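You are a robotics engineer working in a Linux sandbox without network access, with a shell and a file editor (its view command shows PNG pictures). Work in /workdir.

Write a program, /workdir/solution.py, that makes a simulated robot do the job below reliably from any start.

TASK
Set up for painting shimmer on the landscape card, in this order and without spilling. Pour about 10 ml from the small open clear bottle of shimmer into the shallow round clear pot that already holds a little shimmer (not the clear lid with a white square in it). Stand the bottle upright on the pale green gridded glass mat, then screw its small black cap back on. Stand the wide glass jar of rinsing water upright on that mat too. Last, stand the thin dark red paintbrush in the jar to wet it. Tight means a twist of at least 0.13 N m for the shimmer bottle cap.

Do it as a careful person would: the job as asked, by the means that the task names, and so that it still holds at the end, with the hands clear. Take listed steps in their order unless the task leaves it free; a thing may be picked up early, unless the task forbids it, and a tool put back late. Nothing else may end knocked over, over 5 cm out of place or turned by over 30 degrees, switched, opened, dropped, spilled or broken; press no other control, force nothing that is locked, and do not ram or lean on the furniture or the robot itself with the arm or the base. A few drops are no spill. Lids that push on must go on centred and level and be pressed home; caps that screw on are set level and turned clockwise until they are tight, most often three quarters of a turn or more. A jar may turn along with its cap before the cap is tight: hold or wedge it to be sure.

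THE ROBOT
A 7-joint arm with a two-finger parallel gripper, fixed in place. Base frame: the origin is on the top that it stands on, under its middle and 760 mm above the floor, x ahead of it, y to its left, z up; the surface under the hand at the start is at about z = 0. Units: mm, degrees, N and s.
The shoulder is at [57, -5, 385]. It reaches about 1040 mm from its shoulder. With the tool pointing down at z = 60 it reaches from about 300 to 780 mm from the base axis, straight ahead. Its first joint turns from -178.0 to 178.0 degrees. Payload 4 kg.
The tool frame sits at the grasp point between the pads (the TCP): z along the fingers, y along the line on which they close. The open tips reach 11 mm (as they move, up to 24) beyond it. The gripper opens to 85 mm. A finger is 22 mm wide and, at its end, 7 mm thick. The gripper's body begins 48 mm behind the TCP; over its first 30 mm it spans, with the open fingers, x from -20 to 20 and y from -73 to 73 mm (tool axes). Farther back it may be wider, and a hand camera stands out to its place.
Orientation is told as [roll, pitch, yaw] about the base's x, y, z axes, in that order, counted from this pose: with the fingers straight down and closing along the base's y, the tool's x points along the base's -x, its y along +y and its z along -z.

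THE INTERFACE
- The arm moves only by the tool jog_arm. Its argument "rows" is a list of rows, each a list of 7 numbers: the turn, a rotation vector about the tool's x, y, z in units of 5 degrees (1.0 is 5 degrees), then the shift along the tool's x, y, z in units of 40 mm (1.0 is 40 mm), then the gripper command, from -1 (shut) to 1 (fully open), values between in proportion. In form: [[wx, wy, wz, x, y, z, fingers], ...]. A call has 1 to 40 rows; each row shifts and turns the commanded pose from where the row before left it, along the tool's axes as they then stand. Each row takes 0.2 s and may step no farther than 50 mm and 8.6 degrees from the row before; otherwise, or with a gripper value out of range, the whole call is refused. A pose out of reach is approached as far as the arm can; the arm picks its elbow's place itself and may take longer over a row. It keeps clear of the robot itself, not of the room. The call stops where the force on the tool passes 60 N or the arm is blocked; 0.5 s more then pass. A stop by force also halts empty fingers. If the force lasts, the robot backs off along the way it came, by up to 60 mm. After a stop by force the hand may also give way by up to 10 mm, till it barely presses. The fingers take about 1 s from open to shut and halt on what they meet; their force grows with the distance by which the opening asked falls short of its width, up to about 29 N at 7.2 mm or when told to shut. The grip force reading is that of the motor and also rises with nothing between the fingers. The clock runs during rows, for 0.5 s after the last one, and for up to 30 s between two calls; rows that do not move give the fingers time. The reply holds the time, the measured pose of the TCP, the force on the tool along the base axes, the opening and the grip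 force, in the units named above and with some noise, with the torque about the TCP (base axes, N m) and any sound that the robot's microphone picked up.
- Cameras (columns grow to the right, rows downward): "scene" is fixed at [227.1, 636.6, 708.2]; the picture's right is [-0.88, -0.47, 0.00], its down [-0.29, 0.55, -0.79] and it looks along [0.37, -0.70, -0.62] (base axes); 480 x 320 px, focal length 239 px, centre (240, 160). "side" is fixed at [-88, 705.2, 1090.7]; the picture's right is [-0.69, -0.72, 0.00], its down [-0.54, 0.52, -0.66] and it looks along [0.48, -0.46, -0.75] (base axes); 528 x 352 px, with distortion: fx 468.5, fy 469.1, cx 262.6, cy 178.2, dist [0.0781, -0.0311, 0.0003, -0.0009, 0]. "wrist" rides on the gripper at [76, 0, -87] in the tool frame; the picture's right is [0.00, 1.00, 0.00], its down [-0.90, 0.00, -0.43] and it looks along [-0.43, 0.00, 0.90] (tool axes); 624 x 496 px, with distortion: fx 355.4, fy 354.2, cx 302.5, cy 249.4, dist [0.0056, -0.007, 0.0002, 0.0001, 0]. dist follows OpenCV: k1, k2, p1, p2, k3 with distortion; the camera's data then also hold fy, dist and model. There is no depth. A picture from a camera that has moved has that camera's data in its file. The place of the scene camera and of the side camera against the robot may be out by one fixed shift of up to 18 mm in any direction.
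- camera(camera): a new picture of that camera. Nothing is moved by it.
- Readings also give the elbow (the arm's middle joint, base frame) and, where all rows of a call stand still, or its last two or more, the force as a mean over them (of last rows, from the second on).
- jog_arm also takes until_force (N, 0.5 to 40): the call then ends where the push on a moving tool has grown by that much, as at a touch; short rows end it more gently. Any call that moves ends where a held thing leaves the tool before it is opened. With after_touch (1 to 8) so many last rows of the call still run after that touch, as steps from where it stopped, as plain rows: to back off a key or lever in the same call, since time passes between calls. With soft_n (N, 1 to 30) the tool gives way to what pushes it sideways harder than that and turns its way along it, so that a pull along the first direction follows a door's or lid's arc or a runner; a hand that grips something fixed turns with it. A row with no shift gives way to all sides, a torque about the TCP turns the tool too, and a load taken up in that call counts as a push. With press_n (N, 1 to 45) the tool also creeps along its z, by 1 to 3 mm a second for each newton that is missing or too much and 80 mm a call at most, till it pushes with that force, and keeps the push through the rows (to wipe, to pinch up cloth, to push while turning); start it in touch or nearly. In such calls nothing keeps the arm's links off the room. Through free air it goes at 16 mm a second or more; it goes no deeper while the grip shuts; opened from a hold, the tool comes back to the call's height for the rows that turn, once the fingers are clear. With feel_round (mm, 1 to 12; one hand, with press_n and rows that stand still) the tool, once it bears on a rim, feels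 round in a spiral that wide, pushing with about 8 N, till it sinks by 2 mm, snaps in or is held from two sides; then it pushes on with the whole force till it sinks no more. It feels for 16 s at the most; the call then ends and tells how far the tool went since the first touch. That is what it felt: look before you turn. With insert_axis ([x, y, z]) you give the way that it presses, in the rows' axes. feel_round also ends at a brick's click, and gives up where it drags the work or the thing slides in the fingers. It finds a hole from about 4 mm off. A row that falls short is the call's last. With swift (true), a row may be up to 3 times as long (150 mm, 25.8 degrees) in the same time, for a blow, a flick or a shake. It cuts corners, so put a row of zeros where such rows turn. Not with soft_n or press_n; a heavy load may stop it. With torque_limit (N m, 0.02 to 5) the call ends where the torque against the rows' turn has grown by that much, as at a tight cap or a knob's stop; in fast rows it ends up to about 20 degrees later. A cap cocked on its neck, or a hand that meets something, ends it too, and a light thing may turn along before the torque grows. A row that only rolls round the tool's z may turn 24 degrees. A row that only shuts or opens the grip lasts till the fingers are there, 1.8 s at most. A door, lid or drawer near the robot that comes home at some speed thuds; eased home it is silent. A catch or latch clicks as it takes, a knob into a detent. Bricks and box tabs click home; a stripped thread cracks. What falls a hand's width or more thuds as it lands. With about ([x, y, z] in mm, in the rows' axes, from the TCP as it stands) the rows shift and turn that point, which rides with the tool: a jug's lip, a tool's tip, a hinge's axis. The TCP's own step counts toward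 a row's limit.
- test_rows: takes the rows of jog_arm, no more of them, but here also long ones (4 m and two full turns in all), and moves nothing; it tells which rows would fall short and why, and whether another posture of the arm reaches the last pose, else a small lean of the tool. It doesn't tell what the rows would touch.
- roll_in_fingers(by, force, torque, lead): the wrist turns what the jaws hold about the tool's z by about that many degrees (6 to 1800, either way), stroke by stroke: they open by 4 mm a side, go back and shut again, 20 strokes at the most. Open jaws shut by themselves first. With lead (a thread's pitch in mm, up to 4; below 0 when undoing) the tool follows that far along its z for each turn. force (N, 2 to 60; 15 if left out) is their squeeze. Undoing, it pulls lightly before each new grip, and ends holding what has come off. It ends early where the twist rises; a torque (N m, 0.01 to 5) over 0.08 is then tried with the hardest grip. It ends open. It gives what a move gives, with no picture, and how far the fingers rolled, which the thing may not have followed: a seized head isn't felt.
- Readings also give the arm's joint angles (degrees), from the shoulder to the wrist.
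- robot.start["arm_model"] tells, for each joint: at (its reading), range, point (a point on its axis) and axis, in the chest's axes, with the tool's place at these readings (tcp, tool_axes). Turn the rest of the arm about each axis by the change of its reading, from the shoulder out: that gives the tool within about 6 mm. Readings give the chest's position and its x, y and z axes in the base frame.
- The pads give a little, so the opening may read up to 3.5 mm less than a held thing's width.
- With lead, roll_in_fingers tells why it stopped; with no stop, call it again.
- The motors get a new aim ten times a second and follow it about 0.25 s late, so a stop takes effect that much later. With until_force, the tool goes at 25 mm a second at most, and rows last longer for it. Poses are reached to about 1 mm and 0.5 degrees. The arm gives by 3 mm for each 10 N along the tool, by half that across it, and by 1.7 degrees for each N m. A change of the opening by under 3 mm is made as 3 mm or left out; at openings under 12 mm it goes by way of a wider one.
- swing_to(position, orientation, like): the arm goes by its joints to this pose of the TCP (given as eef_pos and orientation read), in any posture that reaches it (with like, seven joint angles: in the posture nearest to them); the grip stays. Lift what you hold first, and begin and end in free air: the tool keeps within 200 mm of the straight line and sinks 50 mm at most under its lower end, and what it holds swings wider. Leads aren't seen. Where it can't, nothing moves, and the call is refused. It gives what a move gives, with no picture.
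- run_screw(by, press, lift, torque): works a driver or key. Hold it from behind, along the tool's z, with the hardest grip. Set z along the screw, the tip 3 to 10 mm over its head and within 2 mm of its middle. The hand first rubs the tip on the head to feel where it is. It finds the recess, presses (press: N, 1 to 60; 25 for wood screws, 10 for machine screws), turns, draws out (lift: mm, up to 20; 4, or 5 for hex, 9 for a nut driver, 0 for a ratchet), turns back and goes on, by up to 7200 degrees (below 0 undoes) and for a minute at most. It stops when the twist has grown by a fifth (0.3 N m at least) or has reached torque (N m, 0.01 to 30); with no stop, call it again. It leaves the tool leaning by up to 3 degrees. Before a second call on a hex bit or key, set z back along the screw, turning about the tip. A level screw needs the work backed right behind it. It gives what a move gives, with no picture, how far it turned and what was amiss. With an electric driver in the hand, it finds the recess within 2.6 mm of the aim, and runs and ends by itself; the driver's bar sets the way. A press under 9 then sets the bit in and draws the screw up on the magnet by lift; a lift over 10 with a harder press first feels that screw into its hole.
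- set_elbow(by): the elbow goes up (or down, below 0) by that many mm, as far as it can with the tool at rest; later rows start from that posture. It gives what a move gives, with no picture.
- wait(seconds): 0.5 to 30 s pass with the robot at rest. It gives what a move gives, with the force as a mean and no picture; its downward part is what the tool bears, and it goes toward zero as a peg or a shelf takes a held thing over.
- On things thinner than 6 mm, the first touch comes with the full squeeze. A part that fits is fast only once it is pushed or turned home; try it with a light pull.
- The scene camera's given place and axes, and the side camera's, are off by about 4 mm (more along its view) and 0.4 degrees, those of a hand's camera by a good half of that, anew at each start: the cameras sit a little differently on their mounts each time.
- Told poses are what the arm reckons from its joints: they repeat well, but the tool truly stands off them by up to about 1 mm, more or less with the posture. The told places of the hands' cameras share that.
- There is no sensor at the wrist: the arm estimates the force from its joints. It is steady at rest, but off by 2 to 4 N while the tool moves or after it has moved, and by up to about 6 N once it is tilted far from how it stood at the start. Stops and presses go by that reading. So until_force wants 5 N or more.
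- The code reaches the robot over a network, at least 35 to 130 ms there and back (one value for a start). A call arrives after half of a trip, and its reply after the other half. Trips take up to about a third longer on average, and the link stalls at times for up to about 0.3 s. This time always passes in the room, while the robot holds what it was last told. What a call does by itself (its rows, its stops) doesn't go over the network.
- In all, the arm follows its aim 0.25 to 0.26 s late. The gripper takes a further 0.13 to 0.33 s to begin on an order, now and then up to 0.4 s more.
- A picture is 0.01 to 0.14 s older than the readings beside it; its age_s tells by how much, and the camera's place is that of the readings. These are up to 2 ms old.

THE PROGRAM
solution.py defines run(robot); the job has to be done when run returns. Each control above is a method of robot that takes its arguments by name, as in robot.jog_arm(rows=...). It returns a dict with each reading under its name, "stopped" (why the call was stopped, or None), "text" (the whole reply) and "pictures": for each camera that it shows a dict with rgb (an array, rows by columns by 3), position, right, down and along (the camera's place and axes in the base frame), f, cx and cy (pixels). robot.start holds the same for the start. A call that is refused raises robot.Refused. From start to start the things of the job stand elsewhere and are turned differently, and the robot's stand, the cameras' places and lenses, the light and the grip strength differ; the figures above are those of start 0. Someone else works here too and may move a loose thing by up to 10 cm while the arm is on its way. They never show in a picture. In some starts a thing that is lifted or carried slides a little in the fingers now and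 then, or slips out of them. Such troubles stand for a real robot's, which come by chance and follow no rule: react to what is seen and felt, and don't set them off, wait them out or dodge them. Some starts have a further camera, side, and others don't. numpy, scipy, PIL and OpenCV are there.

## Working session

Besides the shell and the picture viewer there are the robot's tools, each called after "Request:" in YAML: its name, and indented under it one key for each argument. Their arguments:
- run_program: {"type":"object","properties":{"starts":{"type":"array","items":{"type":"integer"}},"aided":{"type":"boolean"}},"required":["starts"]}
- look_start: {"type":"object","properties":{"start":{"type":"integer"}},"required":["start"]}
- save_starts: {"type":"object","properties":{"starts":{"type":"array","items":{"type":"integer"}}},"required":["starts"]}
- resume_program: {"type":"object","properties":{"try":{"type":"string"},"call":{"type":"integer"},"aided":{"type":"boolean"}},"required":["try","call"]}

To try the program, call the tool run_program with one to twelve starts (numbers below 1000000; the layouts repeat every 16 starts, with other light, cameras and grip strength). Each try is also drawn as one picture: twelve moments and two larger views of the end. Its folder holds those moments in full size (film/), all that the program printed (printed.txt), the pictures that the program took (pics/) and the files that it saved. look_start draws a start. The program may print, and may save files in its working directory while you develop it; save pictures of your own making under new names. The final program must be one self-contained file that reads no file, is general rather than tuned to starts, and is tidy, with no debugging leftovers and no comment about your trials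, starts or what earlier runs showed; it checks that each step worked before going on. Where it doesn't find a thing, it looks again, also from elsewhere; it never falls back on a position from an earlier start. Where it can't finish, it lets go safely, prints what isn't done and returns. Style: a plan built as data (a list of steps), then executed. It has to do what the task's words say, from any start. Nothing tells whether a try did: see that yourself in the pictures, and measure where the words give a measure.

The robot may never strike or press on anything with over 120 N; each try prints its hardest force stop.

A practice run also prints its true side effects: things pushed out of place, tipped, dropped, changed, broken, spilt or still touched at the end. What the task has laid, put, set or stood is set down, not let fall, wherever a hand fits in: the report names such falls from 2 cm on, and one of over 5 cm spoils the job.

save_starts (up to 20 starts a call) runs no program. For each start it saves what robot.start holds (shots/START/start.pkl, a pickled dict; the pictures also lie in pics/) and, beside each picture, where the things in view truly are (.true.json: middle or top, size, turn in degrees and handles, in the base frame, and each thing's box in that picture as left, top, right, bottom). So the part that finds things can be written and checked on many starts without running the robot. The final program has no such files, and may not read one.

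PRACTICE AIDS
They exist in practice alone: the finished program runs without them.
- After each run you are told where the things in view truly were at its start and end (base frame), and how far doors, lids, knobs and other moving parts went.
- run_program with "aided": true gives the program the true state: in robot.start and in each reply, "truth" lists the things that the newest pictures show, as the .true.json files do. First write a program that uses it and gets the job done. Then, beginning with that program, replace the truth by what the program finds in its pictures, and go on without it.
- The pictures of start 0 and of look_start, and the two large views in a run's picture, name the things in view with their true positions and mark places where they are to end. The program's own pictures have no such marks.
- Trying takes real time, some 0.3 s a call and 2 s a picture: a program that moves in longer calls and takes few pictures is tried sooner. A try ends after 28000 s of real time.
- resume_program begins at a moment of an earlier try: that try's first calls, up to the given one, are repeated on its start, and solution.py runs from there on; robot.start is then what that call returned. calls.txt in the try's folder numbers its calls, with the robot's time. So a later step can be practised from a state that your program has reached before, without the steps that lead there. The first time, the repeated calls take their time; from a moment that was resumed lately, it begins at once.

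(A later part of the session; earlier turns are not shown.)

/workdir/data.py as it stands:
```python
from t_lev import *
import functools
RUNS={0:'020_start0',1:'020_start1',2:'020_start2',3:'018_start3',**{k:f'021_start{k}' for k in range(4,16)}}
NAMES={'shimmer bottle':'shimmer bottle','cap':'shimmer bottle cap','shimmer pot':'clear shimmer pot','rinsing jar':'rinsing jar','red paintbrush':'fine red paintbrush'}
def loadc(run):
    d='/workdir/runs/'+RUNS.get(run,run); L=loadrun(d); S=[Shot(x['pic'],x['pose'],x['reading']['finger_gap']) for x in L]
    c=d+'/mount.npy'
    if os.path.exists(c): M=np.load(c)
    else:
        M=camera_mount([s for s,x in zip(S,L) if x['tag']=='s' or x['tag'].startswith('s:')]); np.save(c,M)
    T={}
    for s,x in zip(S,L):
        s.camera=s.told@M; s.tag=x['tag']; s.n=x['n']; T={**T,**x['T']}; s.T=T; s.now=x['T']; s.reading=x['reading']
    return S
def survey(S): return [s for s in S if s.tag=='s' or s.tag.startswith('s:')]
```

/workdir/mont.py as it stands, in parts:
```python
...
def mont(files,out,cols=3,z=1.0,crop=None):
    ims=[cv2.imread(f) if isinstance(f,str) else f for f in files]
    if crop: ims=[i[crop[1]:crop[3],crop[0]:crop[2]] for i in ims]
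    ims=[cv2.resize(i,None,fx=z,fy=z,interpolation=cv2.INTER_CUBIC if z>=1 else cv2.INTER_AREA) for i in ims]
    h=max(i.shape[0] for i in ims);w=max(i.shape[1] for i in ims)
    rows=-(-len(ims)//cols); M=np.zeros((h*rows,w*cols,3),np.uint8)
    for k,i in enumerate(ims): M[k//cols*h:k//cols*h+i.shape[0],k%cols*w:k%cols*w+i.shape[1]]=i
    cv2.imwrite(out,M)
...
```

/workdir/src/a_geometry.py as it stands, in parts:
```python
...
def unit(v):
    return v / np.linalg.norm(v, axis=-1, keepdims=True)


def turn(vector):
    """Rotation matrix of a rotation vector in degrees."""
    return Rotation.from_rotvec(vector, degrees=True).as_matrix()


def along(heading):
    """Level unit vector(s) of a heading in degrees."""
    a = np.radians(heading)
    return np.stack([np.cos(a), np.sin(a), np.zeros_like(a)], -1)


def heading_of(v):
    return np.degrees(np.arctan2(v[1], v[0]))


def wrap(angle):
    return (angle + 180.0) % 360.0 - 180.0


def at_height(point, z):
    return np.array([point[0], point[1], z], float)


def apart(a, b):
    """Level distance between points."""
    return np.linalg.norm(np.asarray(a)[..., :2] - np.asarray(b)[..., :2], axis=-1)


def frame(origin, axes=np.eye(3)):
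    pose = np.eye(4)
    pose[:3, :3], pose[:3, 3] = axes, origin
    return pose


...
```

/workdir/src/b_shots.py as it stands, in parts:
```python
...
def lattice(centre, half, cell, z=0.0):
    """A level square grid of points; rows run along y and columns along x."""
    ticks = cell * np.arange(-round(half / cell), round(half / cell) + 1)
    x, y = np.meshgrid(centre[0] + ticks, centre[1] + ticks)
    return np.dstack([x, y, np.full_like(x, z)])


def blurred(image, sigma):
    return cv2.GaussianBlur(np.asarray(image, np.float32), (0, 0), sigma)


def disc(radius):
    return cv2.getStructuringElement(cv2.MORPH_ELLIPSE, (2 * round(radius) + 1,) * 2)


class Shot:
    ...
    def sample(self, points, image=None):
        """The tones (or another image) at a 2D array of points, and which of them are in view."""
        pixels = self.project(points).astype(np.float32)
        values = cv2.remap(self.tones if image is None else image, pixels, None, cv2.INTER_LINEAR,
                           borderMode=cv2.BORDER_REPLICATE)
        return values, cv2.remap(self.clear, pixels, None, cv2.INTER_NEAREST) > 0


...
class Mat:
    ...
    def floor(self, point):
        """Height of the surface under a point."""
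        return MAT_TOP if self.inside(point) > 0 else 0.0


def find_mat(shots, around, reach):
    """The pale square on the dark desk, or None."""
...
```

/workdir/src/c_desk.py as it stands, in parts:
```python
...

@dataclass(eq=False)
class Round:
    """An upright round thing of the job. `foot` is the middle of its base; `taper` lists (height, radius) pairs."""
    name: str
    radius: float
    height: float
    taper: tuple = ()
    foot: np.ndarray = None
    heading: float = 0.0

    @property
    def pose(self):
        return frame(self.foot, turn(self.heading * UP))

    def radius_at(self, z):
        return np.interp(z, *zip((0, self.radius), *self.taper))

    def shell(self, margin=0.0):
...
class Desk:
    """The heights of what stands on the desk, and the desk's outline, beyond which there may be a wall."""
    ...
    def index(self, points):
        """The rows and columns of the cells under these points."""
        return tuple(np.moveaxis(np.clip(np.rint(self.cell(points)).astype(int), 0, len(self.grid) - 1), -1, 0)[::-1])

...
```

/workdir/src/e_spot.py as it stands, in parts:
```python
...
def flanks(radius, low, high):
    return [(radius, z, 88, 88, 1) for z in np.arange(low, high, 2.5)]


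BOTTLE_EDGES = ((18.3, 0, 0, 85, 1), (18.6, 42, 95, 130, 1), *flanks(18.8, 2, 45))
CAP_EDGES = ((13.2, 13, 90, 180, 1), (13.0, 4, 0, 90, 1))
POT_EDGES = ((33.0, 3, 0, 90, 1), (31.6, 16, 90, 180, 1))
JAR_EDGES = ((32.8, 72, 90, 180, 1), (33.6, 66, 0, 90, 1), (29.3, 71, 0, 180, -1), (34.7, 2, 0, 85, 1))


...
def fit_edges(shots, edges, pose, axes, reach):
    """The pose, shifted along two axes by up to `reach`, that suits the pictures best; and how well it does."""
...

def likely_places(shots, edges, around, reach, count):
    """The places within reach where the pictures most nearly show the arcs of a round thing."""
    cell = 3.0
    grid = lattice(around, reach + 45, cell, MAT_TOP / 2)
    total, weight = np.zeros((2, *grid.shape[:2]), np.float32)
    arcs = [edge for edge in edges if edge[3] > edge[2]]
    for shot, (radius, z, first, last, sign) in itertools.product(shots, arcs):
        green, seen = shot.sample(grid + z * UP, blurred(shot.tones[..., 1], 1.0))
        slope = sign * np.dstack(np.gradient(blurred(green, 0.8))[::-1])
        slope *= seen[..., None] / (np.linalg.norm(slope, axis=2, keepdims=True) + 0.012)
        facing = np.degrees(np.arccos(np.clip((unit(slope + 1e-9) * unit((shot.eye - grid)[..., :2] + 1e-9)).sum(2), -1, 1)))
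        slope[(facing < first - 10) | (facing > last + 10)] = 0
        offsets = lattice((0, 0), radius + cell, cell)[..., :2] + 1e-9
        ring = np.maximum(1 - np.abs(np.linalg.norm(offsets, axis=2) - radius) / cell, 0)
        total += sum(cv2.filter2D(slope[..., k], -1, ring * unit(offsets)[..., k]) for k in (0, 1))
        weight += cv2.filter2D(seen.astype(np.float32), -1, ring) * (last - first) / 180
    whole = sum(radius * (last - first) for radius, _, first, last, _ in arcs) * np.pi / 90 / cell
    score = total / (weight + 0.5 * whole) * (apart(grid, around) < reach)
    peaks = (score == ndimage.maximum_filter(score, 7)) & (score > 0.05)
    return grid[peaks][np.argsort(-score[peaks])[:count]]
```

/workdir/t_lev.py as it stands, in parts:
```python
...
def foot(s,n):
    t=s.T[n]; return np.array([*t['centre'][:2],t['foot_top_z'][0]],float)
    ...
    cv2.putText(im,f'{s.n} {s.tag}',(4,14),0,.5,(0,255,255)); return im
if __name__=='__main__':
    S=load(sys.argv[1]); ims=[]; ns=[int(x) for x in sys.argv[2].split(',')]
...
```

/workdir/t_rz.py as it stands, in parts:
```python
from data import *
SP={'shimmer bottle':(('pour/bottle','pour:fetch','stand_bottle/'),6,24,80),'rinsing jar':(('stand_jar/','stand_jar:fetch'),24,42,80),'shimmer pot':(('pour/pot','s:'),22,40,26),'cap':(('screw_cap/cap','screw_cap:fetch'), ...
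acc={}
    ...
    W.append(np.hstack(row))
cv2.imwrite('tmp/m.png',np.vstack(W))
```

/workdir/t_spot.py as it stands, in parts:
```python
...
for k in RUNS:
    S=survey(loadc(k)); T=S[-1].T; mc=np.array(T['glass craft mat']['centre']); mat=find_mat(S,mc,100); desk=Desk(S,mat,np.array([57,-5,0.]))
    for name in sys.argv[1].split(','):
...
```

```bash
cd /workdir && sed -i 's/find_mat(S,mc,100)/find_mat(S,mc,300)/' t_spot.py; (python t_spot.py 'shimmer bottle,cap' | sort -k2,2 -s > tmp/a.txt &  python t_spot.py 'shimmer pot,rinsing jar' | sort -k2,3 -s > tmp/b.txt; wait); cat tmp/a.txt tmp/b.txt
```

```text
0 bottle 1.5s TRUE 1.09 #0 err 1.1 [ 1.12 -0.15 -0.04] | 0.85 #1 - [ 0.43 -0.33  0.36] | 0.69 #2 bead jar lid [ 1.27 -0.16 -0.03]
1 bottle 1.5s TRUE 1.14 #0 err 1.1 [ 1.05 -0.15 -0.04] | 0.82 #1 - [ 0.23 -0.32  0.36] | 0.65 #7 - [ 0.72 -0.17 -0.  ]
2 bottle 1.5s TRUE 1.07 #0 err 2.2 [ 1.01 -0.15 -0.03] | 0.77 #1 - [ 0.29 -0.32  0.35] | 0.69 #6 - [ 0.26 -0.27  0.55]
3 bottle 1.5s TRUE 1.17 #0 err 0.4 [ 0.91 -0.15 -0.03] | 0.79 #1 - [ 0.28 -0.32  0.35] | 0.73 #3 ochre pastel [ 0.72 -0.26  0.16]
4 bottle 1.6s TRUE 1.08 #0 err 1.5 [ 1.1  -0.14 -0.05] | 0.76 #1 - [ 0.41 -0.32  0.34] | 0.72 #2 bead jar lid [ 1.28 -0.15 -0.04]
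5 bottle 1.4s TRUE 1.06 #0 err 0.8 [ 1.03 -0.14 -0.05] | 0.82 #1 - [ 0.24 -0.32  0.36] | 0.63 #7 with love fo [ 0.9  -0.2   0.17]
6 bottle 1.5s TRUE 1.12 #0 err 0.7 [ 1.14 -0.15 -0.04] | 0.70 #3 peach pastel [ 0.54 -0.37  0.14] | 0.69 #4 bead jar lid [ 1.3  -0.16 -0.03]
7 bottle 1.5s TRUE 1.17 #0 err 1.6 [ 0.72 -0.15 -0.02] | 0.81 #1 - [ 0.37 -0.32  0.35] | 0.68 #7 - [ 0.63 -0.17 -0.  ]
8 bottle 1.5s TRUE 1.14 #0 err 1.0 [ 1.07 -0.13 -0.03] | 0.82 #1 - [ 0.2  -0.3   0.37] | 0.67 #3 white mixing [-0.05 -0.15  0.01]
9 bottle 1.5s TRUE 1.17 #0 err 1.6 [ 0.82 -0.14 -0.02] | 0.76 #1 - [ 0.27 -0.31  0.35] | 0.68 #6 peach pastel [ 0.65 -0.38  0.14]
10 bottle 1.5s TRUE 0.98 #0 err 1.4 [ 1.16 -0.14 -0.04] | 0.78 #1 - [ 0.21 -0.31  0.36] | 0.70 #4 ochre pastel [ 0.69 -0.26  0.16]
11 bottle 1.4s TRUE 1.10 #0 err 0.8 [ 1.02 -0.14 -0.03] | 0.82 #1 - [ 0.22 -0.31  0.37] | 0.68 #6 - [ 0.62 -0.16  0.01]
12 bottle 1.5s TRUE 1.14 #0 err 1.7 [ 0.96 -0.15 -0.03] | 0.82 #1 - [ 0.3  -0.32  0.35] | 0.64 #3 ochre pastel [ 0.71 -0.27  0.15]
13 bottle 1.4s TRUE 1.18 #0 err 0.2 [ 0.8  -0.15 -0.03] | 0.78 #1 - [ 0.35 -0.32  0.35] | 0.69 #6 peach pastel [ 0.69 -0.38  0.14]
14 bottle 1.4s TRUE 0.98 #0 err 1.2 [ 1.11 -0.15 -0.03] | 0.78 #1 - [ 0.24 -0.31  0.35] | 0.67 #6 peach pastel [ 0.58 -0.37  0.14]
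15 bottle 1.4s TRUE 1.13 #0 err 1.6 [ 0.89 -0.14 -0.05] | 0.71 #2 white mixing [-0.08 -0.16 -0.  ] | 0.70 #1 - [ 0.29 -0.31  0.34]
0 cap 0.9s TRUE 0.95 #0 err 0.8 [-0.13 -0.17 -0.06] | 0.69 #8 bead jar lid [ 0.03 -0.2  -0.01] | 0.68 #9 - [ 0.64 -0.16 -0.01]
1 cap 0.9s TRUE 0.96 #0 err 0.9 [-0.11 -0.17 -0.06] | 0.67 #5 - [ 0.6  -0.16 -0.02] | 0.66 #3 - [ 0.18 -0.31  0.56]
2 cap 0.9s TRUE 0.91 #0 err 2.6 [-0.15 -0.16 -0.07] | 0.65 #1 - [ 0.16 -0.32  0.56] | 0.64 #5 - [ 0.35 -0.66  0.12]
3 cap 0.9s TRUE 0.94 #0 err 0.4 [-0.18 -0.16 -0.07] | 0.70 #5 - [ 0.55 -0.17 -0.  ] | 0.68 #7 - [ 0.09 -0.31  0.28]
4 cap 1.0s TRUE 1.04 #0 err 2.5 [-0.21 -0.16 -0.09] | 0.73 #4 - [ 0.71 -0.15 -0.02] | 0.67 #6 - [ 0.47 -0.17  0.01]
5 cap 0.9s TRUE 0.93 #0 err 1.2 [-0.11 -0.17 -0.05] | 0.66 #3 - [ 0.36 -0.17  0.02] | 0.65 #1 - [ 0.2  -0.3   0.55]
6 cap 1.0s TRUE 0.97 #0 err 2.2 [-0.19 -0.16 -0.07] | 0.78 #1 - [ 0.56 -0.16 -0.01] | 0.69 #5 bead jar lid [ 0.07 -0.19 -0.01]
7 cap 0.9s TRUE 0.89 #0 err 1.5 [-0.19 -0.16 -0.07] | 0.67 #7 bead jar lid [ 0.08 -0.2  -0.  ] | 0.67 #2 - [ 0.25 -0.31  0.54]
8 cap 1.0s TRUE 0.82 #0 err 2.0 [-0.17 -0.15 -0.06] | 0.69 #3 bead jar lid [ 0.14 -0.17  0.01] | 0.67 #4 - [ 0.15 -0.29  0.58]
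9 cap 0.9s TRUE 0.91 #0 err 1.3 [-0.24 -0.16 -0.07] | 0.70 #3 - [ 0.19 -0.29  0.54] | 0.68 #1 peach pastel [ 0.63 -0.39  0.15]
10 cap 0.9s TRUE 0.80 #0 err 1.2 [-0.21 -0.16 -0.07] | 0.66 #8 - [ 0.18 -0.31  0.26] | 0.64 #1 - [ 0.15 -0.33  0.58]
11 cap 0.9s TRUE 0.84 #0 err 0.2 [-0.13 -0.14 -0.07] | 0.69 #1 - [ 0.09 -0.3   0.34] | 0.67 #2 - [ 0.23 -0.29  0.55]
12 cap 0.9s TRUE 0.94 #0 err 3.4 [-0.18 -0.16 -0.07] | 0.69 #1 - [ 0.25 -0.3   0.53] | 0.69 #5 - [ 0.67 -0.16 -0.01]
13 cap 0.9s TRUE 0.97 #0 err 0.4 [-0.15 -0.17 -0.05] | 0.67 #1 - [ 0.17 -0.3   0.56] | 0.67 #2 bead jar lid [ 0.22 -0.18  0.02]
14 cap 0.9s TRUE 0.85 #0 err 3.0 [-0.15 -0.16 -0.08] | 0.69 #9 - [ 0.55 -0.16 -0.  ] | 0.66 #1 - [ 0.22 -0.31  0.55]
15 cap 0.9s TRUE 0.83 #0 err 0.6 [-0.13 -0.16 -0.06] | 0.72 #6 - [ 0.61 -0.16 -0.01] | 0.68 #3 bead jar lid [-0.01 -0.2  -0.  ]
0 er pot 1.3s TRUE 0.70 #2 err 1.1 [ 0.71 -0.12  0.04] | 1.17 #0 peach pastel [ 0.61 -0.4   0.15] | 1.14 #1 ochre pastel [ 0.73 -0.28  0.16]
1 er pot 1.3s TRUE 0.63 #3 err 1.6 [ 0.81 -0.11  0.02] | 1.19 #1 ochre pastel [ 0.62 -0.28  0.16] | 1.17 #0 peach pastel [ 0.56 -0.4   0.15]
2 er pot 1.5s TRUE 0.80 #2 err 2.0 [ 0.6  -0.11  0.04] | 1.18 #0 peach pastel [ 0.62 -0.39  0.15] | 1.17 #1 ochre pastel [ 0.71 -0.27  0.16]
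3 er pot 1.4s TRUE 0.54 #4 err 0.9 [ 0.85 -0.11  0.02] | 1.10 #1 peach pastel [ 0.6  -0.39  0.15] | 1.09 #0 ochre pastel [ 0.7  -0.27  0.16]
4 er pot 1.4s TRUE 0.65 #2 err 1.2 [ 0.66 -0.11  0.03] | 1.13 #1 ochre pastel [ 0.7  -0.27  0.15] | 1.11 #0 peach pastel [ 0.62 -0.39  0.14]
5 er pot 1.4s TRUE 0.69 #3 err 1.8 [ 0.64 -0.11  0.04] | 1.15 #1 ochre pastel [ 0.58 -0.27  0.16] | 1.15 #0 peach pastel [ 0.51 -0.39  0.15]
6 er pot 1.4s TRUE 0.65 #3 err 1.3 [ 0.6  -0.12  0.04] | 1.13 #1 ochre pastel [ 0.59 -0.26  0.15] | 1.11 #0 peach pastel [ 0.51 -0.38  0.15]
7 er pot 1.3s TRUE 0.78 #2 err 0.9 [ 0.71 -0.1   0.03] | 1.18 #1 ochre pastel [ 0.71 -0.27  0.16] | 1.16 #0 peach pastel [ 0.63 -0.39  0.15]
8 er pot 1.3s TRUE 0.79 #2 err 0.9 [ 0.63 -0.1   0.05] | 1.16 #0 peach pastel [ 0.52 -0.37  0.15] | 1.13 #1 ochre pastel [ 0.55 -0.25  0.16]
9 er pot 1.3s TRUE 0.75 #2 err 1.8 [ 0.81 -0.11  0.03] | 1.17 #0 peach pastel [ 0.65 -0.39  0.15] | 1.15 #1 ochre pastel [ 0.73 -0.27  0.16]
10 er pot 1.3s TRUE 0.49 #7 err 2.8 [ 0.68 -0.1   0.04] | 1.15 #1 peach pastel [ 0.54 -0.39  0.15] | 1.13 #0 ochre pastel [ 0.63 -0.26  0.16]
11 er pot 1.2s TRUE 0.69 #2 err 0.8 [ 0.55 -0.1   0.04] | 1.15 #1 ochre pastel [ 0.56 -0.26  0.16] | 1.15 #0 peach pastel [ 0.5  -0.37  0.15]
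12 er pot 1.2s | 1.15 #0 peach pastel [ 0.62 -0.39  0.15] | 1.13 #1 ochre pastel [ 0.69 -0.27  0.16]
13 er pot 1.2s TRUE 0.74 #3 err 0.8 [ 0.7  -0.12  0.03] | 1.15 #0 ochre pastel [ 0.75 -0.26  0.16] | 1.15 #1 peach pastel [ 0.65 -0.39  0.15]
14 er pot 1.2s TRUE 0.61 #5 err 1.5 [ 0.83 -0.11  0.03] | 1.13 #1 ochre pastel [ 0.66 -0.26  0.15] | 1.12 #0 peach pastel [ 0.58 -0.38  0.14]
15 er pot 1.2s | 1.07 #1 ochre pastel [ 0.7  -0.26  0.15] | 1.06 #0 peach pastel [ 0.61 -0.39  0.14]
0 ng jar 2.6s TRUE 0.61 #0 err 1.1 [ 0.14 -0.12 -0.01] | 0.32 #1 - [ 0.68 -0.17  0.  ] | 0.30 #7 - [ 0.79 -0.37  0.25]
1 ng jar 2.8s TRUE 1.02 #0 err 1.1 [ 0.17 -0.1  -0.02] | 0.33 #1 - [ 0.76 -0.17 -0.  ] | 0.28 #2 ochre pastel [ 0.59 -0.27  0.15]
2 ng jar 2.7s TRUE 0.96 #0 err 2.3 [ 0.1  -0.1  -0.02] | 0.36 #1 - [-0.06 -0.2   0.18] | 0.33 #3 small bead d [ 1.   -0.18  0.02]
3 ng jar 2.7s TRUE 0.76 #0 err 1.1 [ 0.01 -0.1  -0.02] | 0.31 #1 - [ 0.73 -0.17 -0.  ] | 0.26 #6 - [ 0.61 -0.36  0.24]
4 ng jar 2.8s TRUE 1.02 #0 err 1.9 [ 0.18 -0.09 -0.02] | 0.35 #1 peach pastel [ 0.54 -0.36  0.12] | 0.30 #4 - [ 0.38  0.01 -0.04]
5 ng jar 2.7s TRUE 0.80 #0 err 0.6 [ 0.05 -0.1  -0.01] | 0.33 #1 - [ 0.67 -0.16 -0.  ] | 0.28 #2 ochre pastel [ 0.54 -0.26  0.15]
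6 ng jar 2.6s TRUE 0.89 #0 err 1.0 [ 0.08 -0.1  -0.02] | 0.30 #1 - [ 0.7  -0.16  0.  ] | 0.26 #4 peach pastel [ 0.44 -0.34  0.12]
7 ng jar 2.5s TRUE 0.78 #0 err 1.8 [ 0.13 -0.12 -0.01] | 0.34 #1 - [ 0.73 -0.17 -0.  ] | 0.29 #2 ochre pastel [ 0.7  -0.27  0.15]
8 ng jar 2.5s TRUE 1.00 #0 err 0.8 [ 0.09 -0.08 -0.  ] | 0.47 #1 - [-0.13 -0.26  0.23] | 0.40 #3 - [-0.78  0.01  0.04]
9 ng jar 2.5s TRUE 0.99 #0 err 1.8 [ 0.11 -0.1  -0.02] | 0.30 #5 - [ 0.39 -0.17  0.02] | 0.30 #1 - [-0.04 -0.2   0.18]
10 ng jar 2.4s TRUE 0.89 #0 err 1.0 [ 0.08 -0.1  -0.02] | 0.31 #1 - [ 0.75 -0.16 -0.  ] | 0.31 #2 ochre pastel [ 0.59 -0.26  0.15]
11 ng jar 2.5s TRUE 0.94 #0 err 0.7 [ 0.09 -0.1  -0.01] | 0.43 #1 - [-0.65 -0.01  0.02] | 0.35 #7 - [ 0.12 -0.29  0.24]
12 ng jar 2.4s TRUE 0.96 #0 err 1.6 [ 0.14 -0.1  -0.02] | 0.35 #1 - [ 0.76 -0.17  0.  ] | 0.29 #2 ochre pastel [ 0.65 -0.26  0.15]
13 ng jar 2.4s TRUE 1.04 #0 err 0.0 [ 0.05 -0.1  -0.01] | 0.31 #1 - [ 0.76 -0.17 -0.01] | 0.28 #6 - [ 0.55 -0.38  0.28]
14 ng jar 2.3s TRUE 0.98 #0 err 1.3 [-0.03 -0.08 -0.01] | 0.34 #1 - [-0.11 -0.24  0.19] | 0.30 #2 small bead d [ 1.01 -0.18  0.03]
15 ng jar 2.5s TRUE 0.83 #0 err 2.0 [ 0.07 -0.1  -0.02] | 0.39 #3 - [-0.78 -0.02  0.01] | 0.37 #1 - [ 0.7  -0.16 -0.01]
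```

```bash
cd /workdir && python - <<'EOF'
from data import *
ims=[]
for k in (0,5,9,12,15):
    S=loadc(k); 
    got=[s for s in S if s.tag.startswith(('s:','wet_brush/p','wet_brush:fetch')) and 'fine red paintbrush' in s.now]
    d=Desk(survey(S),find_mat(survey(S),np.array(S[9].T['glass craft mat']['centre']),300),np.zeros(3)); print(k,d.desk_tone.round(2),(d.mat_tone-d.desk_tone).round(2))
    for s in got[:1]+got[-2:]:
        t=s.now['fine red paintbrush']; u=along(t['yaw']+180.); v=np.cross(UP,u)
        a,b=np.meshgrid(np.arange(-110,110,.25),np.arange(-10,10,.25)); P=at_height(t['centre'],7.5)+a[...,None]*u+b[...,None]*v
        im=s.sample(P,s.rgb)[0][...,::-1].copy(); g=cv2.applyColorMap(np.clip((s.sample(P)[0][...,1]+.8)*255,0,255).astype(np.uint8),cv2.COLORMAP_TURBO)
        for x in range(-100,101,20): im[:5,(x+110)*4]=0
        cv2.putText(im,f'{k} {s.tag}',(4,14),0,.5,(0,0,255)); ims+=[im,g]
mont(ims,'tmp/m.png',2)
EOF
```

```text
0 [3.88 0.19 0.06] [ 0.93 -0.07 -0.01]
5 [4.23 0.16 0.1 ] [ 0.93 -0.07 -0.02]
9 [4.06 0.17 0.08] [ 0.95 -0.07 -0.02]
12 [4.06 0.19 0.05] [ 0.94 -0.07 -0.01]
15 [4.05 0.14 0.11] [ 0.98 -0.07 -0.03]
```

View /workdir/tmp/m.png

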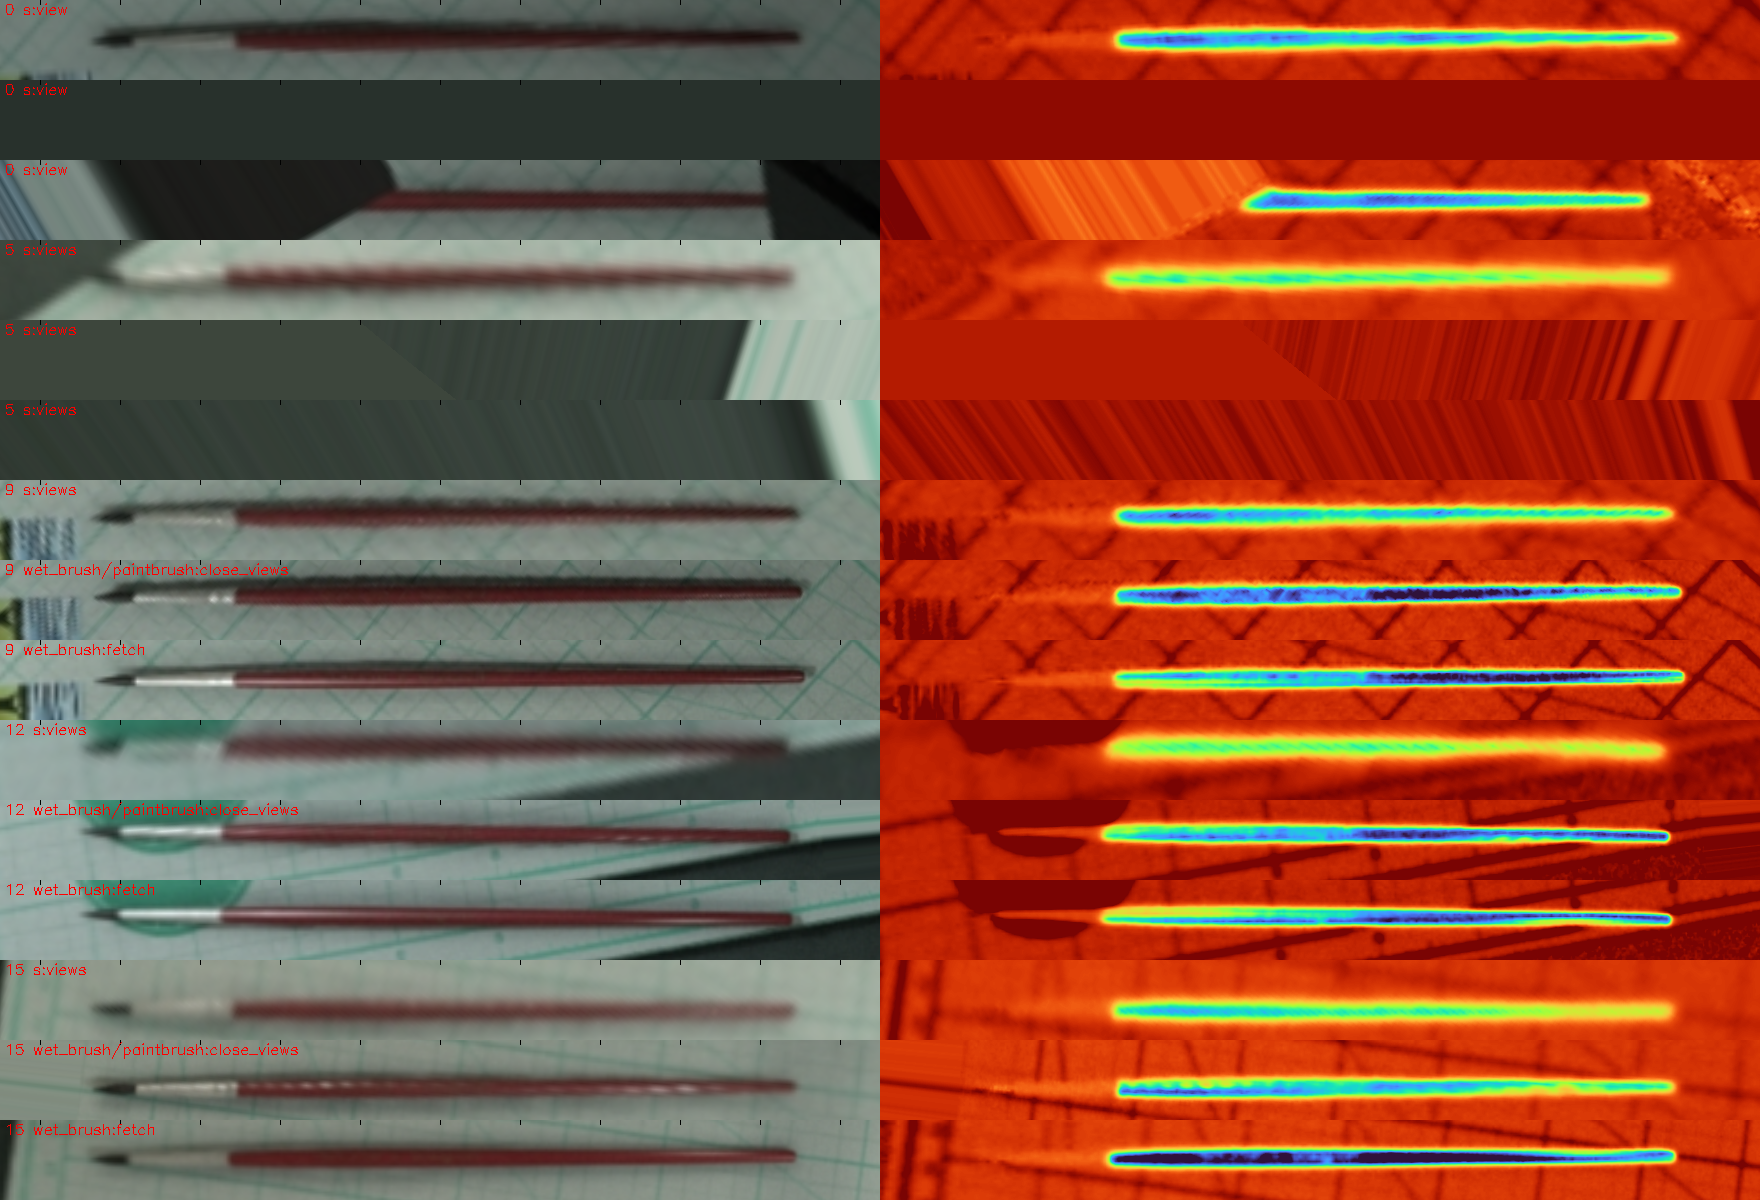

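```bash
cd /workdir && python - <<'EOF'
import re
s=open('src/e_spot.py').read()
s=s[:s.index('def likely_places')]
s=s.replace('''BOTTLE_EDGES = ((18.3, 0, 0, 85, 1), (18.6, 42, 95, 130, 1), *flanks(18.8, 2, 45))
CAP_EDGES = ((13.2, 13, 90, 180, 1), (13.0, 4, 0, 90, 1))
POT_EDGES = ((33.0, 3, 0, 90, 1), (31.6, 16, 90, 180, 1))
JAR_EDGES = ((32.8, 72, 90, 180, 1), (33.6, 66, 0, 90, 1), (29.3, 71, 0, 180, -1), (34.7, 2, 0, 85, 1))
''','''@dataclass
class Looks:
    """`face` is the radius and height of a disc that shows `tone`, counted from the desk's, give or take `spread`."""
    edges: tuple
    face: tuple
    tone: tuple
    spread: tuple
    least: float


BOTTLE = Looks(((18.3, 0, 0, 85, 1), (18.6, 42, 95, 130, 1), *flanks(18.8, 2, 45)),
               (10, 24), (0.9, -0.15, -0.03), (0.7, 0.06, 0.09), 0.6)
CAP = Looks(((13.2, 13, 90, 180, 1), (13.0, 4, 0, 90, 1)), (8, 14), (-0.2, -0.16, -0.07), (0.4, 0.07, 0.07), 0.55)
POT = Looks(((33.0, 3, 0, 90, 1), (31.6, 16, 90, 180, 1)), (22, 6), (0.7, -0.115, 0.03), (0.5, 0.03, 0.04), 0.3)
JAR = Looks(((32.8, 72, 90, 180, 1), (33.6, 66, 0, 90, 1), (29.3, 71, 0, 180, -1), (34.7, 2, 0, 85, 1)),
            (20, 35), (0.35, -0.09, -0.02), (1.5, 0.1, 0.1), 0.4)
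''')
s+='''def arc_map(shots, edges, grid, cell):
    """How nearly the pictures show the arcs of a round thing that stands at each point of a grid."""
    total, weight = np.zeros((2, *grid.shape[:2]), np.float32)
    arcs = [edge for edge in edges if edge[3] > edge[2]]
    for shot, (radius, z, first, last, sign) in itertools.product(shots, arcs):
        green, seen = shot.sample(grid + z * UP, blurred(shot.tones[..., 1], 1.0))
        slope = sign * np.dstack(np.gradient(blurred(green, 0.8))[::-1])
        slope *= seen[..., None] / (np.linalg.norm(slope, axis=2, keepdims=True) + 0.012)
        facing = np.degrees(np.arccos(np.clip((unit(slope + 1e-9) * unit((shot.eye - grid)[..., :2] + 1e-9)).sum(2), -1, 1)))
        slope[(facing < first - 10) | (facing > last + 10)] = 0
        offsets = lattice((0, 0), radius + cell, cell)[..., :2] + 1e-9
        ring = np.maximum(1 - np.abs(np.linalg.norm(offsets, axis=2) - radius) / cell, 0)
        total += sum(cv2.filter2D(slope[..., k], -1, ring * unit(offsets)[..., k]) for k in (0, 1))
        weight += cv2.filter2D(seen.astype(np.float32), -1, ring) * (last - first) / 180
    whole = sum(radius * (last - first) for radius, _, first, last, _ in arcs) * np.pi / 90 / cell
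    return total / (weight + 0.5 * whole)


def tone_map(shots, looks, desk_tone, grid, cell):
    """How nearly the best picture shows the tone of a thing that stands at each point of a grid: 0 to 1."""
    likeness, face = np.zeros(grid.shape[:2]), disc(looks.face[0] / cell).astype(np.float32)
    for shot in shots:
        tones, seen = shot.sample(grid + looks.face[1] * UP, blurred(shot.tones, 1.0))
        count = cv2.filter2D(seen.astype(np.float32), -1, face)
        tones = cv2.filter2D(tones * seen[..., None], -1, face) / np.maximum(count, 1)[..., None]
        unlike = (((tones - desk_tone - looks.tone) / looks.spread) ** 2).sum(2)
        likeness = np.maximum(likeness, np.exp(-unlike / 2) * (count > face.sum() / 2))
    return likeness


def find_round(shots, looks, desk, around, reach):
    """The foot of a thing with these looks within reach of a point, or None."""
    cell = 3.0
    grid = lattice(around, reach + 45, cell, MAT_TOP / 2)
    likeness = tone_map(shots, looks, desk.desk_tone, grid, cell)
    score = arc_map(shots, looks.edges, grid, cell) * likeness * (apart(grid, around) < reach)
    peaks = (score == ndimage.maximum_filter(score, 7)) & (score > 0.03)
    best, found = looks.least, None
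    for _, place, like in sorted(zip(-score[peaks], grid[peaks].tolist(), likeness[peaks]))[:6]:
        pose, match = fit_edges(shots, looks.edges, frame(at_height(place, desk.mat.floor(place))), np.eye(3)[:2], 6)
        DEBUG.append((match, like, pose[:3, 3]))
        if match * like > best:
            best, found = match * like, pose[:3, 3]
    return found


DEBUG = []
RED_LENGTH, RED_MIDDLE = 142.0, 18.0


def find_brush(shots, around, reach, z):
    """The middle of the dark red brush, lying at this height, and its heading from the bristles; or None."""
    cell = max(0.6, reach / 350)
    grid = lattice(around, reach + 110, cell, z)
    total, count = np.zeros((*grid.shape[:2], 2), np.float32), np.zeros((*grid.shape[:2], 1), np.float32)
    for shot in shots:
        tones, seen = shot.sample(grid)
        ridge = cv2.morphologyEx(blurred(tones[..., 1], 0.6 / cell), cv2.MORPH_BLACKHAT, disc(7 / cell))
        total += seen[..., None] * np.dstack([ridge, tones[..., 2]])
        count += seen[..., None]
    red, yellow = np.moveaxis(total / np.maximum(count, 1), 2, 0)
    parts, _ = ndimage.label(red > 0.16, np.ones((3, 3)))
    for label, box in enumerate(ndimage.find_objects(parts), 1):
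        inside = parts[box] == label
        if inside.sum() * cell ** 2 < 250:
            continue
        points, strength = grid[box][inside], red[box][inside]
        centre = np.average(points, 0, strength)
        axes = np.linalg.svd((points - centre) * strength[:, None], full_matrices=False)[2]
        run, across = ((points - centre) @ axes[:2].T).T
        middle = (run.max() + run.min()) / 2
        DEBUG.append((np.ptp(run), across.std(), np.median(yellow[box][inside]), middle, centre))
        if abs(np.ptp(run) - RED_LENGTH) < 9 and across.std() < 2.6 and np.median(yellow[box][inside]) < 0.2:
            place = centre + (middle - np.sign(middle) * RED_MIDDLE) * axes[0]
            if apart(place, around) < reach:
                return place, heading_of(np.sign(middle) * axes[0])
    return None
'''
open('src/e_spot.py','w').write(s)
EOF
cat > t_spot.py <<'EOF'
from data import *
LK={'shimmer bottle':(BOTTLE,('pour/bottle','pour:fetch','stand_bottle/','screw_cap/bottle')),'cap':(CAP,('screw_cap/cap','screw_cap:fetch')),'shimmer pot':(POT,('pour/pot',)),'rinsing jar':(JAR,('stand_jar/','stand_jar:fetch','wet_brush/jar')),'red paintbrush':(None,('wet_brush/p','wet_brush:fetch'))}
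def groups(S,tags):
    G=[]
    for i,s in enumerate(S):
        if s.tag.startswith(tags):
            if G and S[i-1].tag==s.tag and 'fetch' not in s.tag: G[-1].append(s)
            else: G.append([s])
    return G
def deskof(k,S):
    V=survey(S); mat=find_mat(V,np.array(V[-1].T['glass craft mat']['centre']),300); return Desk(V,mat,np.array([57,-5,0.]))
if __name__=='__main__':
  for k in RUNS:
    S=loadc(k); desk=deskof(k,S)
    for name in sys.argv[1].split(','):
        lk,tags=LK[name]; out=[]
        for G in [survey(S)]+groups(S,tags):
            f=foot(G[-1],NAMES[name]); DEBUG.clear(); sv=len(G)>5
            if lk:
                p=find_round(G,lk,desk,desk.mat.centre if sv else f+[5,-4,0],600 if sv else 130)
                tr=[d for d in DEBUG if apart(d[2],f)<8]; fa=max([d[0]*d[1] for d in DEBUG if apart(d[2],f)>12],default=0)
                out.append(('%.2fx%.2f e%.1f'%(tr[0][0],tr[0][1],apart(tr[0][2],f)) if tr else 'MISS')+' f%.2f'%fa+('' if p is not None and apart(p,f)<8 else ' BAD'))
            else:
                r=find_brush(G,desk.mat.centre if sv else f+[5,-4,0],600 if sv else 30,7.5); y=G[-1].T[NAMES[name]]['yaw']+180
                d=[d for d in DEBUG if apart(d[4],f)<30]
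                out.append(('e%s a%.1f'%(((r[0]-f)@turn(y*UP))[:2].round(1),wrap(r[1]-y)) if r else 'MISS')+' '+str([np.round(x[:4],1).tolist() for x in d])+' '+str([np.round(x[:3],1).tolist() for x in DEBUG if apart(x[4],f)>=30 and x[1]<4 and x[0]>100]))
        print(name[-6:].replace(' ','_'),k,' | '.join(out))
EOF
(python t_spot.py 'shimmer bottle,cap,red paintbrush' | sort -k1,1 -s > tmp/a.txt &  python t_spot.py 'shimmer pot,rinsing jar' | sort -k1,1 -s > tmp/b.txt; wait); cat tmp/a.txt tmp/b.txt
```

```text
bottle 0 1.09x0.99 e1.1 f0.64 | 1.09x0.99 e1.0 f0.59 | 1.13x0.98 e2.0 f0.49 | 0.63x0.96 e0.6 f0.34 | 0.60x0.98 e0.9 f0.33 BAD
bottle 1 1.14x0.98 e1.1 f0.59 | 1.13x0.99 e0.9 f0.23 | 1.16x1.00 e1.3 f0.21 | 0.55x0.99 e0.5 f0.50 BAD | 0.52x0.98 e0.5 f0.50 BAD
bottle 2 1.07x0.99 e2.2 f0.60 | 1.09x0.99 e2.2 f0.62 | 1.15x1.00 e1.2 f0.52 | 0.74x0.95 e2.7 f0.17 | 0.50x0.79 e1.3 f0.17 BAD
bottle 3 1.17x1.00 e0.4 f0.62 | 1.09x1.00 e0.8 f0.50 | 1.22x1.00 e1.0 f0.48 | 0.53x0.99 e0.9 f0.52 BAD | 0.48x0.99 e2.2 f0.41 BAD
bottle 4 1.08x1.00 e1.5 f0.70 | 1.12x1.00 e1.7 f0.62 | 1.20x0.93 e1.1 f0.65 | 0.69x0.97 e1.6 f0.50 | 0.73x0.99 e1.8 f0.45
bottle 5 1.06x0.99 e0.8 f0.59 | 1.13x1.00 e0.5 f0.55 | 1.17x0.98 e2.0 f0.55 | 0.63x0.97 e1.5 f0.37
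bottle 6 1.12x1.00 e0.7 f0.66 | 1.12x0.99 e1.3 f0.59 | 1.17x0.99 e0.9 f0.65 | 0.59x0.96 e1.8 f0.28 BAD
bottle 7 1.17x0.98 e1.6 f0.63 | 1.18x0.95 e1.3 f0.35 | 1.22x0.98 e1.2 f0.47 | 0.70x0.98 e1.6 f0.20 | 0.73x0.97 e1.2 f0.30
bottle 8 1.14x0.97 e1.0 f0.63 | 1.13x0.98 e1.3 f0.58 | 1.17x0.95 e0.9 f0.62 | 0.58x0.92 e1.2 f0.40 BAD | 0.56x0.92 e1.3 f0.47 BAD
bottle 9 1.17x0.99 e1.6 f0.64 | 1.18x0.99 e0.9 f0.43 | 1.18x0.95 e1.1 f0.26 | 0.64x0.94 e1.5 f0.21 | 0.60x1.00 e1.1 f0.19
bottle 10 0.98x0.99 e1.4 f0.64 | 1.11x1.00 e1.5 f0.26 | 1.09x0.98 e6.2 f0.00 | 0.62x0.98 e0.6 f0.43 | 0.55x0.99 e2.5 f0.33 BAD
bottle 11 1.10x0.98 e0.8 f0.58 | 1.10x0.98 e0.6 f0.51 | 1.13x0.98 e1.0 f0.57 | 0.59x0.89 e1.1 f0.20 BAD | 0.49x0.84 e1.6 f0.27 BAD
bottle 12 1.14x1.00 e1.7 f0.60 | 1.05x1.00 e1.1 f0.48 | 1.20x0.98 e1.4 f0.52 | 0.47x0.98 e2.8 f0.45 BAD | 0.43x0.99 e2.3 f0.50 BAD
bottle 13 1.18x0.98 e0.2 f0.64 | 1.15x1.00 e0.2 f0.44 | 1.20x0.99 e0.9 f0.28 | 0.70x0.96 e0.6 f0.22 | 0.67x0.98 e0.6 f0.26
bottle 14 0.98x0.99 e1.2 f0.62 | 1.08x1.00 e1.8 f0.35 | 1.03x0.95 e0.6 f0.00 | 0.50x0.94 e2.5 f0.51 BAD | 0.47x0.97 e2.8 f0.45 BAD
bottle 15 1.13x0.97 e1.6 f0.61 | 1.15x0.99 e3.2 f0.58 | 1.22x0.94 e3.0 f0.46 | 0.63x0.93 e1.8 f0.17 BAD | 0.60x0.96 e1.8 f0.20 BAD
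cap 0 0.95x0.99 e0.8 f0.35 | 1.06x0.99 e1.1 f0.00 | 1.06x0.83 e1.2 f0.00
cap 1 0.96x0.97 e0.9 f0.34 | 1.07x0.99 e1.0 f0.00 | 1.10x0.82 e0.8 f0.00
cap 2 0.91x0.99 e2.6 f0.31 | 1.05x0.99 e2.6 f0.00 | 1.11x0.86 e1.6 f0.00
cap 3 0.94x1.00 e0.4 f0.40 | 1.07x0.99 e0.6 f0.00 | 1.10x0.79 e0.2 f0.00
cap 4 1.04x0.97 e2.5 f0.46 | 1.06x0.98 e1.0 f0.00 | 1.09x0.89 e1.8 f0.00
cap 5 0.93x0.99 e1.2 f0.27 | 1.04x0.96 e0.8 f0.00
cap 6 0.97x1.00 e2.2 f0.49 | 1.05x0.98 e1.8 f0.00
cap 7 0.89x1.00 e1.5 f0.34 | 1.03x0.99 e1.6 f0.00 | 1.10x0.85 e2.4 f0.00
cap 8 0.82x0.95 e2.0 f0.33 | 1.05x0.99 e1.5 f0.00 | 1.10x0.76 e1.5 f0.00
cap 9 0.91x0.99 e1.3 f0.28 | 1.06x1.00 e1.1 f0.00 | 1.10x0.91 e0.5 f0.00
cap 10 0.80x0.98 e1.2 f0.33 | 1.07x1.00 e0.2 f0.00 | 1.10x0.80 e3.6 f0.00
cap 11 0.84x0.93 e0.2 f0.34 | 1.02x0.95 e1.2 f0.00 | 1.09x0.90 e0.4 f0.00
cap 12 0.94x0.99 e3.4 f0.33 | 1.05x1.00 e2.2 f0.00 | 1.10x0.80 e1.5 f0.07
cap 13 0.97x0.99 e0.4 f0.30 | 1.06x0.99 e0.2 f0.10 | 1.10x0.94 e0.6 f0.15
cap 14 0.85x0.98 e3.0 f0.32 | 1.05x0.96 e2.8 f0.00 | 1.09x0.69 e1.1 f0.00
cap 15 0.83x1.00 e0.6 f0.34 | 1.05x0.96 e3.6 f0.00 | 1.09x0.79 e1.2 f0.00
tbrush 0 e[ 0.7 -0.1] a-0.3 [[140.9, 1.6, 0.0, -10.1]] []
tbrush 1 e[0.2 0.6] a0.7 [[139.6, 1.7, 0.0, -6.8]] [] | e[0.8 0. ] a0.7 [[142.9, 1.7, 0.1, -1.8]] [[232.2, 0.5, 0.1]] | MISS [[143.7, 1.6, 0.0, 1.0]] [[198.6, 0.6, 0.1]]
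tbrush 2 e[-1.6  0.9] a-0.0 [[141.2, 1.7, -0.0, -7.2]] [] | e[-0.6  0.9] a-0.3 [[143.2, 1.7, -0.0, -7.2]] []
tbrush 3 e[-0.5  0.4] a-0.1 [[141.2, 1.6, 0.0, -3.6]] [[197.2, 0.7, 0.1]] | e[-0.9  0.6] a0.1 [[142.3, 1.6, 0.0, 4.7]] [[248.6, 2.4, 0.0]] | e[-0.9  0.3] a0.2 [[143.5, 1.6, 0.0, 3.6]] []
tbrush 4 e[1.2 1.1] a-0.3 [[141.1, 1.7, 0.0, -6.8]] []
tbrush 5 e[-1.3 -1. ] a-0.3 [[141.2, 1.5, 0.1, 3.6]] []
tbrush 6 MISS [[181.2, 2.5, 0.0, 3.9]] [[123.4, 1.5, 0.8]]
tbrush 7 e[-0.2 -1.8] a0.0 [[139.9, 1.6, 0.0, 6.5]] []
tbrush 8 e[-0.2  0.6] a0.5 [[141.9, 1.7, 0.0, 4.5]] [] | e[-1.1  0.4] a0.6 [[142.2, 1.6, 0.0, 11.7]] [] | e[-0.5  0.8] a0.3 [[144.4, 1.6, 0.0, 0.5]] []
tbrush 9 e[ 0.5 -0.6] a-0.4 [[140.7, 1.6, 0.1, -8.6]] [] | e[ 1.2 -1.5] a-0.5 [[142.6, 1.7, 0.1, -4.1]] [] | MISS [[143.5, 1.6, 0.0, 1.8]] [[145.8, 1.6, 0.1], [243.0, 0.6, 0.1]]
tbrush 10 e[-0.  -2.5] a0.2 [[143.1, 1.7, 0.0, -5.1]] [] | e[-1.7 -0.1] a-0.5 [[142.3, 1.5, 0.0, -3.1]] [[121.2, 1.5, 0.0]] | e[-0.  -0.5] a-0.5 [[142.3, 1.6, 0.0, -1.4]] []
tbrush 11 e[-0.5  0.3] a-0.1 [[140.3, 1.6, -0.0, -8.8]] [] | e[-1.6 -0.2] a-0.3 [[141.5, 1.6, -0.0, -8.5]] [] | e[-1.5  0. ] a-0.3 [[144.0, 1.7, -0.0, -7.6]] []
tbrush 12 e[-2.2 -2.5] a0.2 [[140.9, 1.7, 0.0, -4.4]] [] | MISS [[151.1, 1.7, 0.0, -0.0]] [] | MISS [[217.0, 2.6, 0.0, -6.2]] []
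tbrush 13 MISS [[153.0, 1.9, 0.1, 3.3]] [[125.2, 1.7, 0.9]] | MISS [[185.6, 2.0, 0.1, -5.3]] [] | MISS [[174.7, 25.9, 0.1, -10.4]] []
tbrush 14 e[1.1 0.8] a-0.4 [[141.0, 1.7, -0.0, 6.0]] [] | e[0.8 1.3] a-0.1 [[142.5, 1.6, -0.0, 9.5]] [] | e[ 0.6 -0. ] a-0.3 [[143.8, 1.6, -0.0, 3.5]] []
tbrush 15 e[0.  2.2] a-0.2 [[140.4, 1.5, 0.1, -8.6]] [] | e[0.7 2. ] a-0.5 [[139.7, 1.6, 0.1, -9.3]] [] | e[-0.4 -0.6] a-0.2 [[142.6, 1.6, 0.1, -5.8]] []
er_pot 0 0.70x0.98 e1.1 f0.27 | 0.79x0.98 e1.5 f0.24
er_pot 1 0.63x0.96 e1.6 f0.25 | 0.80x0.95 e1.3 f0.23
er_pot 2 0.80x0.97 e2.0 f0.26 | 0.88x0.95 e2.2 f0.21
er_pot 3 0.54x0.95 e0.9 f0.24 | 0.75x0.95 e0.8 f0.26
er_pot 4 0.65x1.00 e1.2 f0.27 | 0.74x0.99 e1.6 f0.15
er_pot 5 0.69x0.94 e1.8 f0.28 | 0.74x0.87 e0.6 f0.15
er_pot 6 0.65x0.93 e1.3 f0.26 | 0.71x0.93 e0.4 f0.29
er_pot 7 0.78x0.76 e0.9 f0.25 | 0.83x0.34 e0.8 f0.16 BAD
er_pot 8 0.79x0.85 e0.9 f0.29 | 0.86x0.70 e0.8 f0.22
er_pot 9 0.75x1.00 e1.8 f0.28 | 0.78x0.99 e2.5 f0.31
er_pot 10 0.49x0.77 e2.8 f0.23 | 0.75x0.64 e1.6 f0.24
er_pot 11 0.69x0.91 e0.8 f0.29 | 0.80x0.83 e1.0 f0.22
er_pot 12 0.46x0.93 e1.9 f0.25 | 0.80x0.91 e2.2 f0.19
er_pot 13 0.74x0.99 e0.8 f0.24 | 0.82x0.94 e1.6 f0.17
er_pot 14 0.61x0.94 e1.5 f0.28 | 0.88x0.94 e1.6 f0.28
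er_pot 15 MISS f0.29 BAD | MISS f0.00 BAD
ng_jar 0 0.61x0.94 e1.1 f0.27 | 0.64x0.92 e0.8 f0.14 | 0.55x0.96 e1.3 f0.14
ng_jar 1 1.02x0.99 e1.1 f0.23 | 0.83x0.95 e0.6 f0.18 | 1.05x0.98 e1.1 f0.15 | 0.81x0.98 e0.9 f0.18
ng_jar 2 0.96x0.97 e2.3 f0.22 | 0.74x0.96 e3.1 f0.18 | 1.16x0.96 e1.3 f0.16 | 0.83x0.94 e1.4 f0.22
ng_jar 3 0.76x0.98 e1.1 f0.20 | 0.60x0.96 e1.3 f0.19 | 0.84x0.98 e0.4 f0.16 | 0.63x0.97 e0.2 f0.20 | 0.57x0.93 e0.2 f0.19
ng_jar 4 1.02x1.00 e1.9 f0.30
ng_jar 5 0.80x0.97 e0.6 f0.28
ng_jar 6 0.89x0.99 e1.0 f0.24
ng_jar 7 0.78x0.96 e1.8 f0.23 | 0.73x0.95 e2.0 f0.17 | 0.99x0.98 e1.2 f0.18
ng_jar 8 1.00x0.98 e0.8 f0.28 | 0.88x0.99 e1.6 f0.23 | 1.15x0.92 e0.8 f0.22 | 0.77x0.87 e0.5 f0.17 | 0.78x0.98 e0.9 f0.24
ng_jar 9 0.99x0.98 e1.8 f0.22 | 0.79x0.97 e1.6 f0.19 | 0.97x0.96 e2.0 f0.20 | 0.76x0.96 e0.8 f0.18 | 0.62x0.97 e1.0 f0.19
ng_jar 10 0.89x0.98 e1.0 f0.26 | 0.57x0.96 e3.4 f0.17 | 1.09x0.95 e4.9 f0.18 | 0.72x0.94 e0.2 f0.20 | 0.52x0.97 e5.1 f0.22
ng_jar 11 0.94x0.99 e0.7 f0.35 | 0.87x0.99 e0.5 f0.17 | 1.15x0.94 e0.6 f0.17 | 0.74x0.87 e1.0 f0.15 | 0.70x0.97 e1.3 f0.21
ng_jar 12 0.96x0.99 e1.6 f0.24 | 0.90x0.97 e1.8 f0.20 | 1.19x0.94 e1.8 f0.12 | 0.82x0.97 e2.5 f0.18 | 0.67x0.94 e2.1 f0.24
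ng_jar 13 1.04x0.97 e0.0 f0.20 | 0.89x0.94 e0.5 f0.22 | 1.17x0.95 e0.0 f0.19 | 0.72x0.97 e0.4 f0.18 | 0.67x0.99 e0.8 f0.19
ng_jar 14 0.98x0.99 e1.3 f0.18 | 0.81x0.98 e1.6 f0.15 | 1.17x0.93 e0.5 f0.27 | 0.67x0.94 e2.2 f0.14 | 0.63x0.99 e2.8 f0.18
ng_jar 15 0.83x0.97 e2.0 f0.32 | 0.74x0.97 e2.6 f0.18 | 1.15x0.95 e3.8 f0.21 | 0.59x0.95 e2.3 f0.19 | 0.66x0.97 e2.5 f0.18
```

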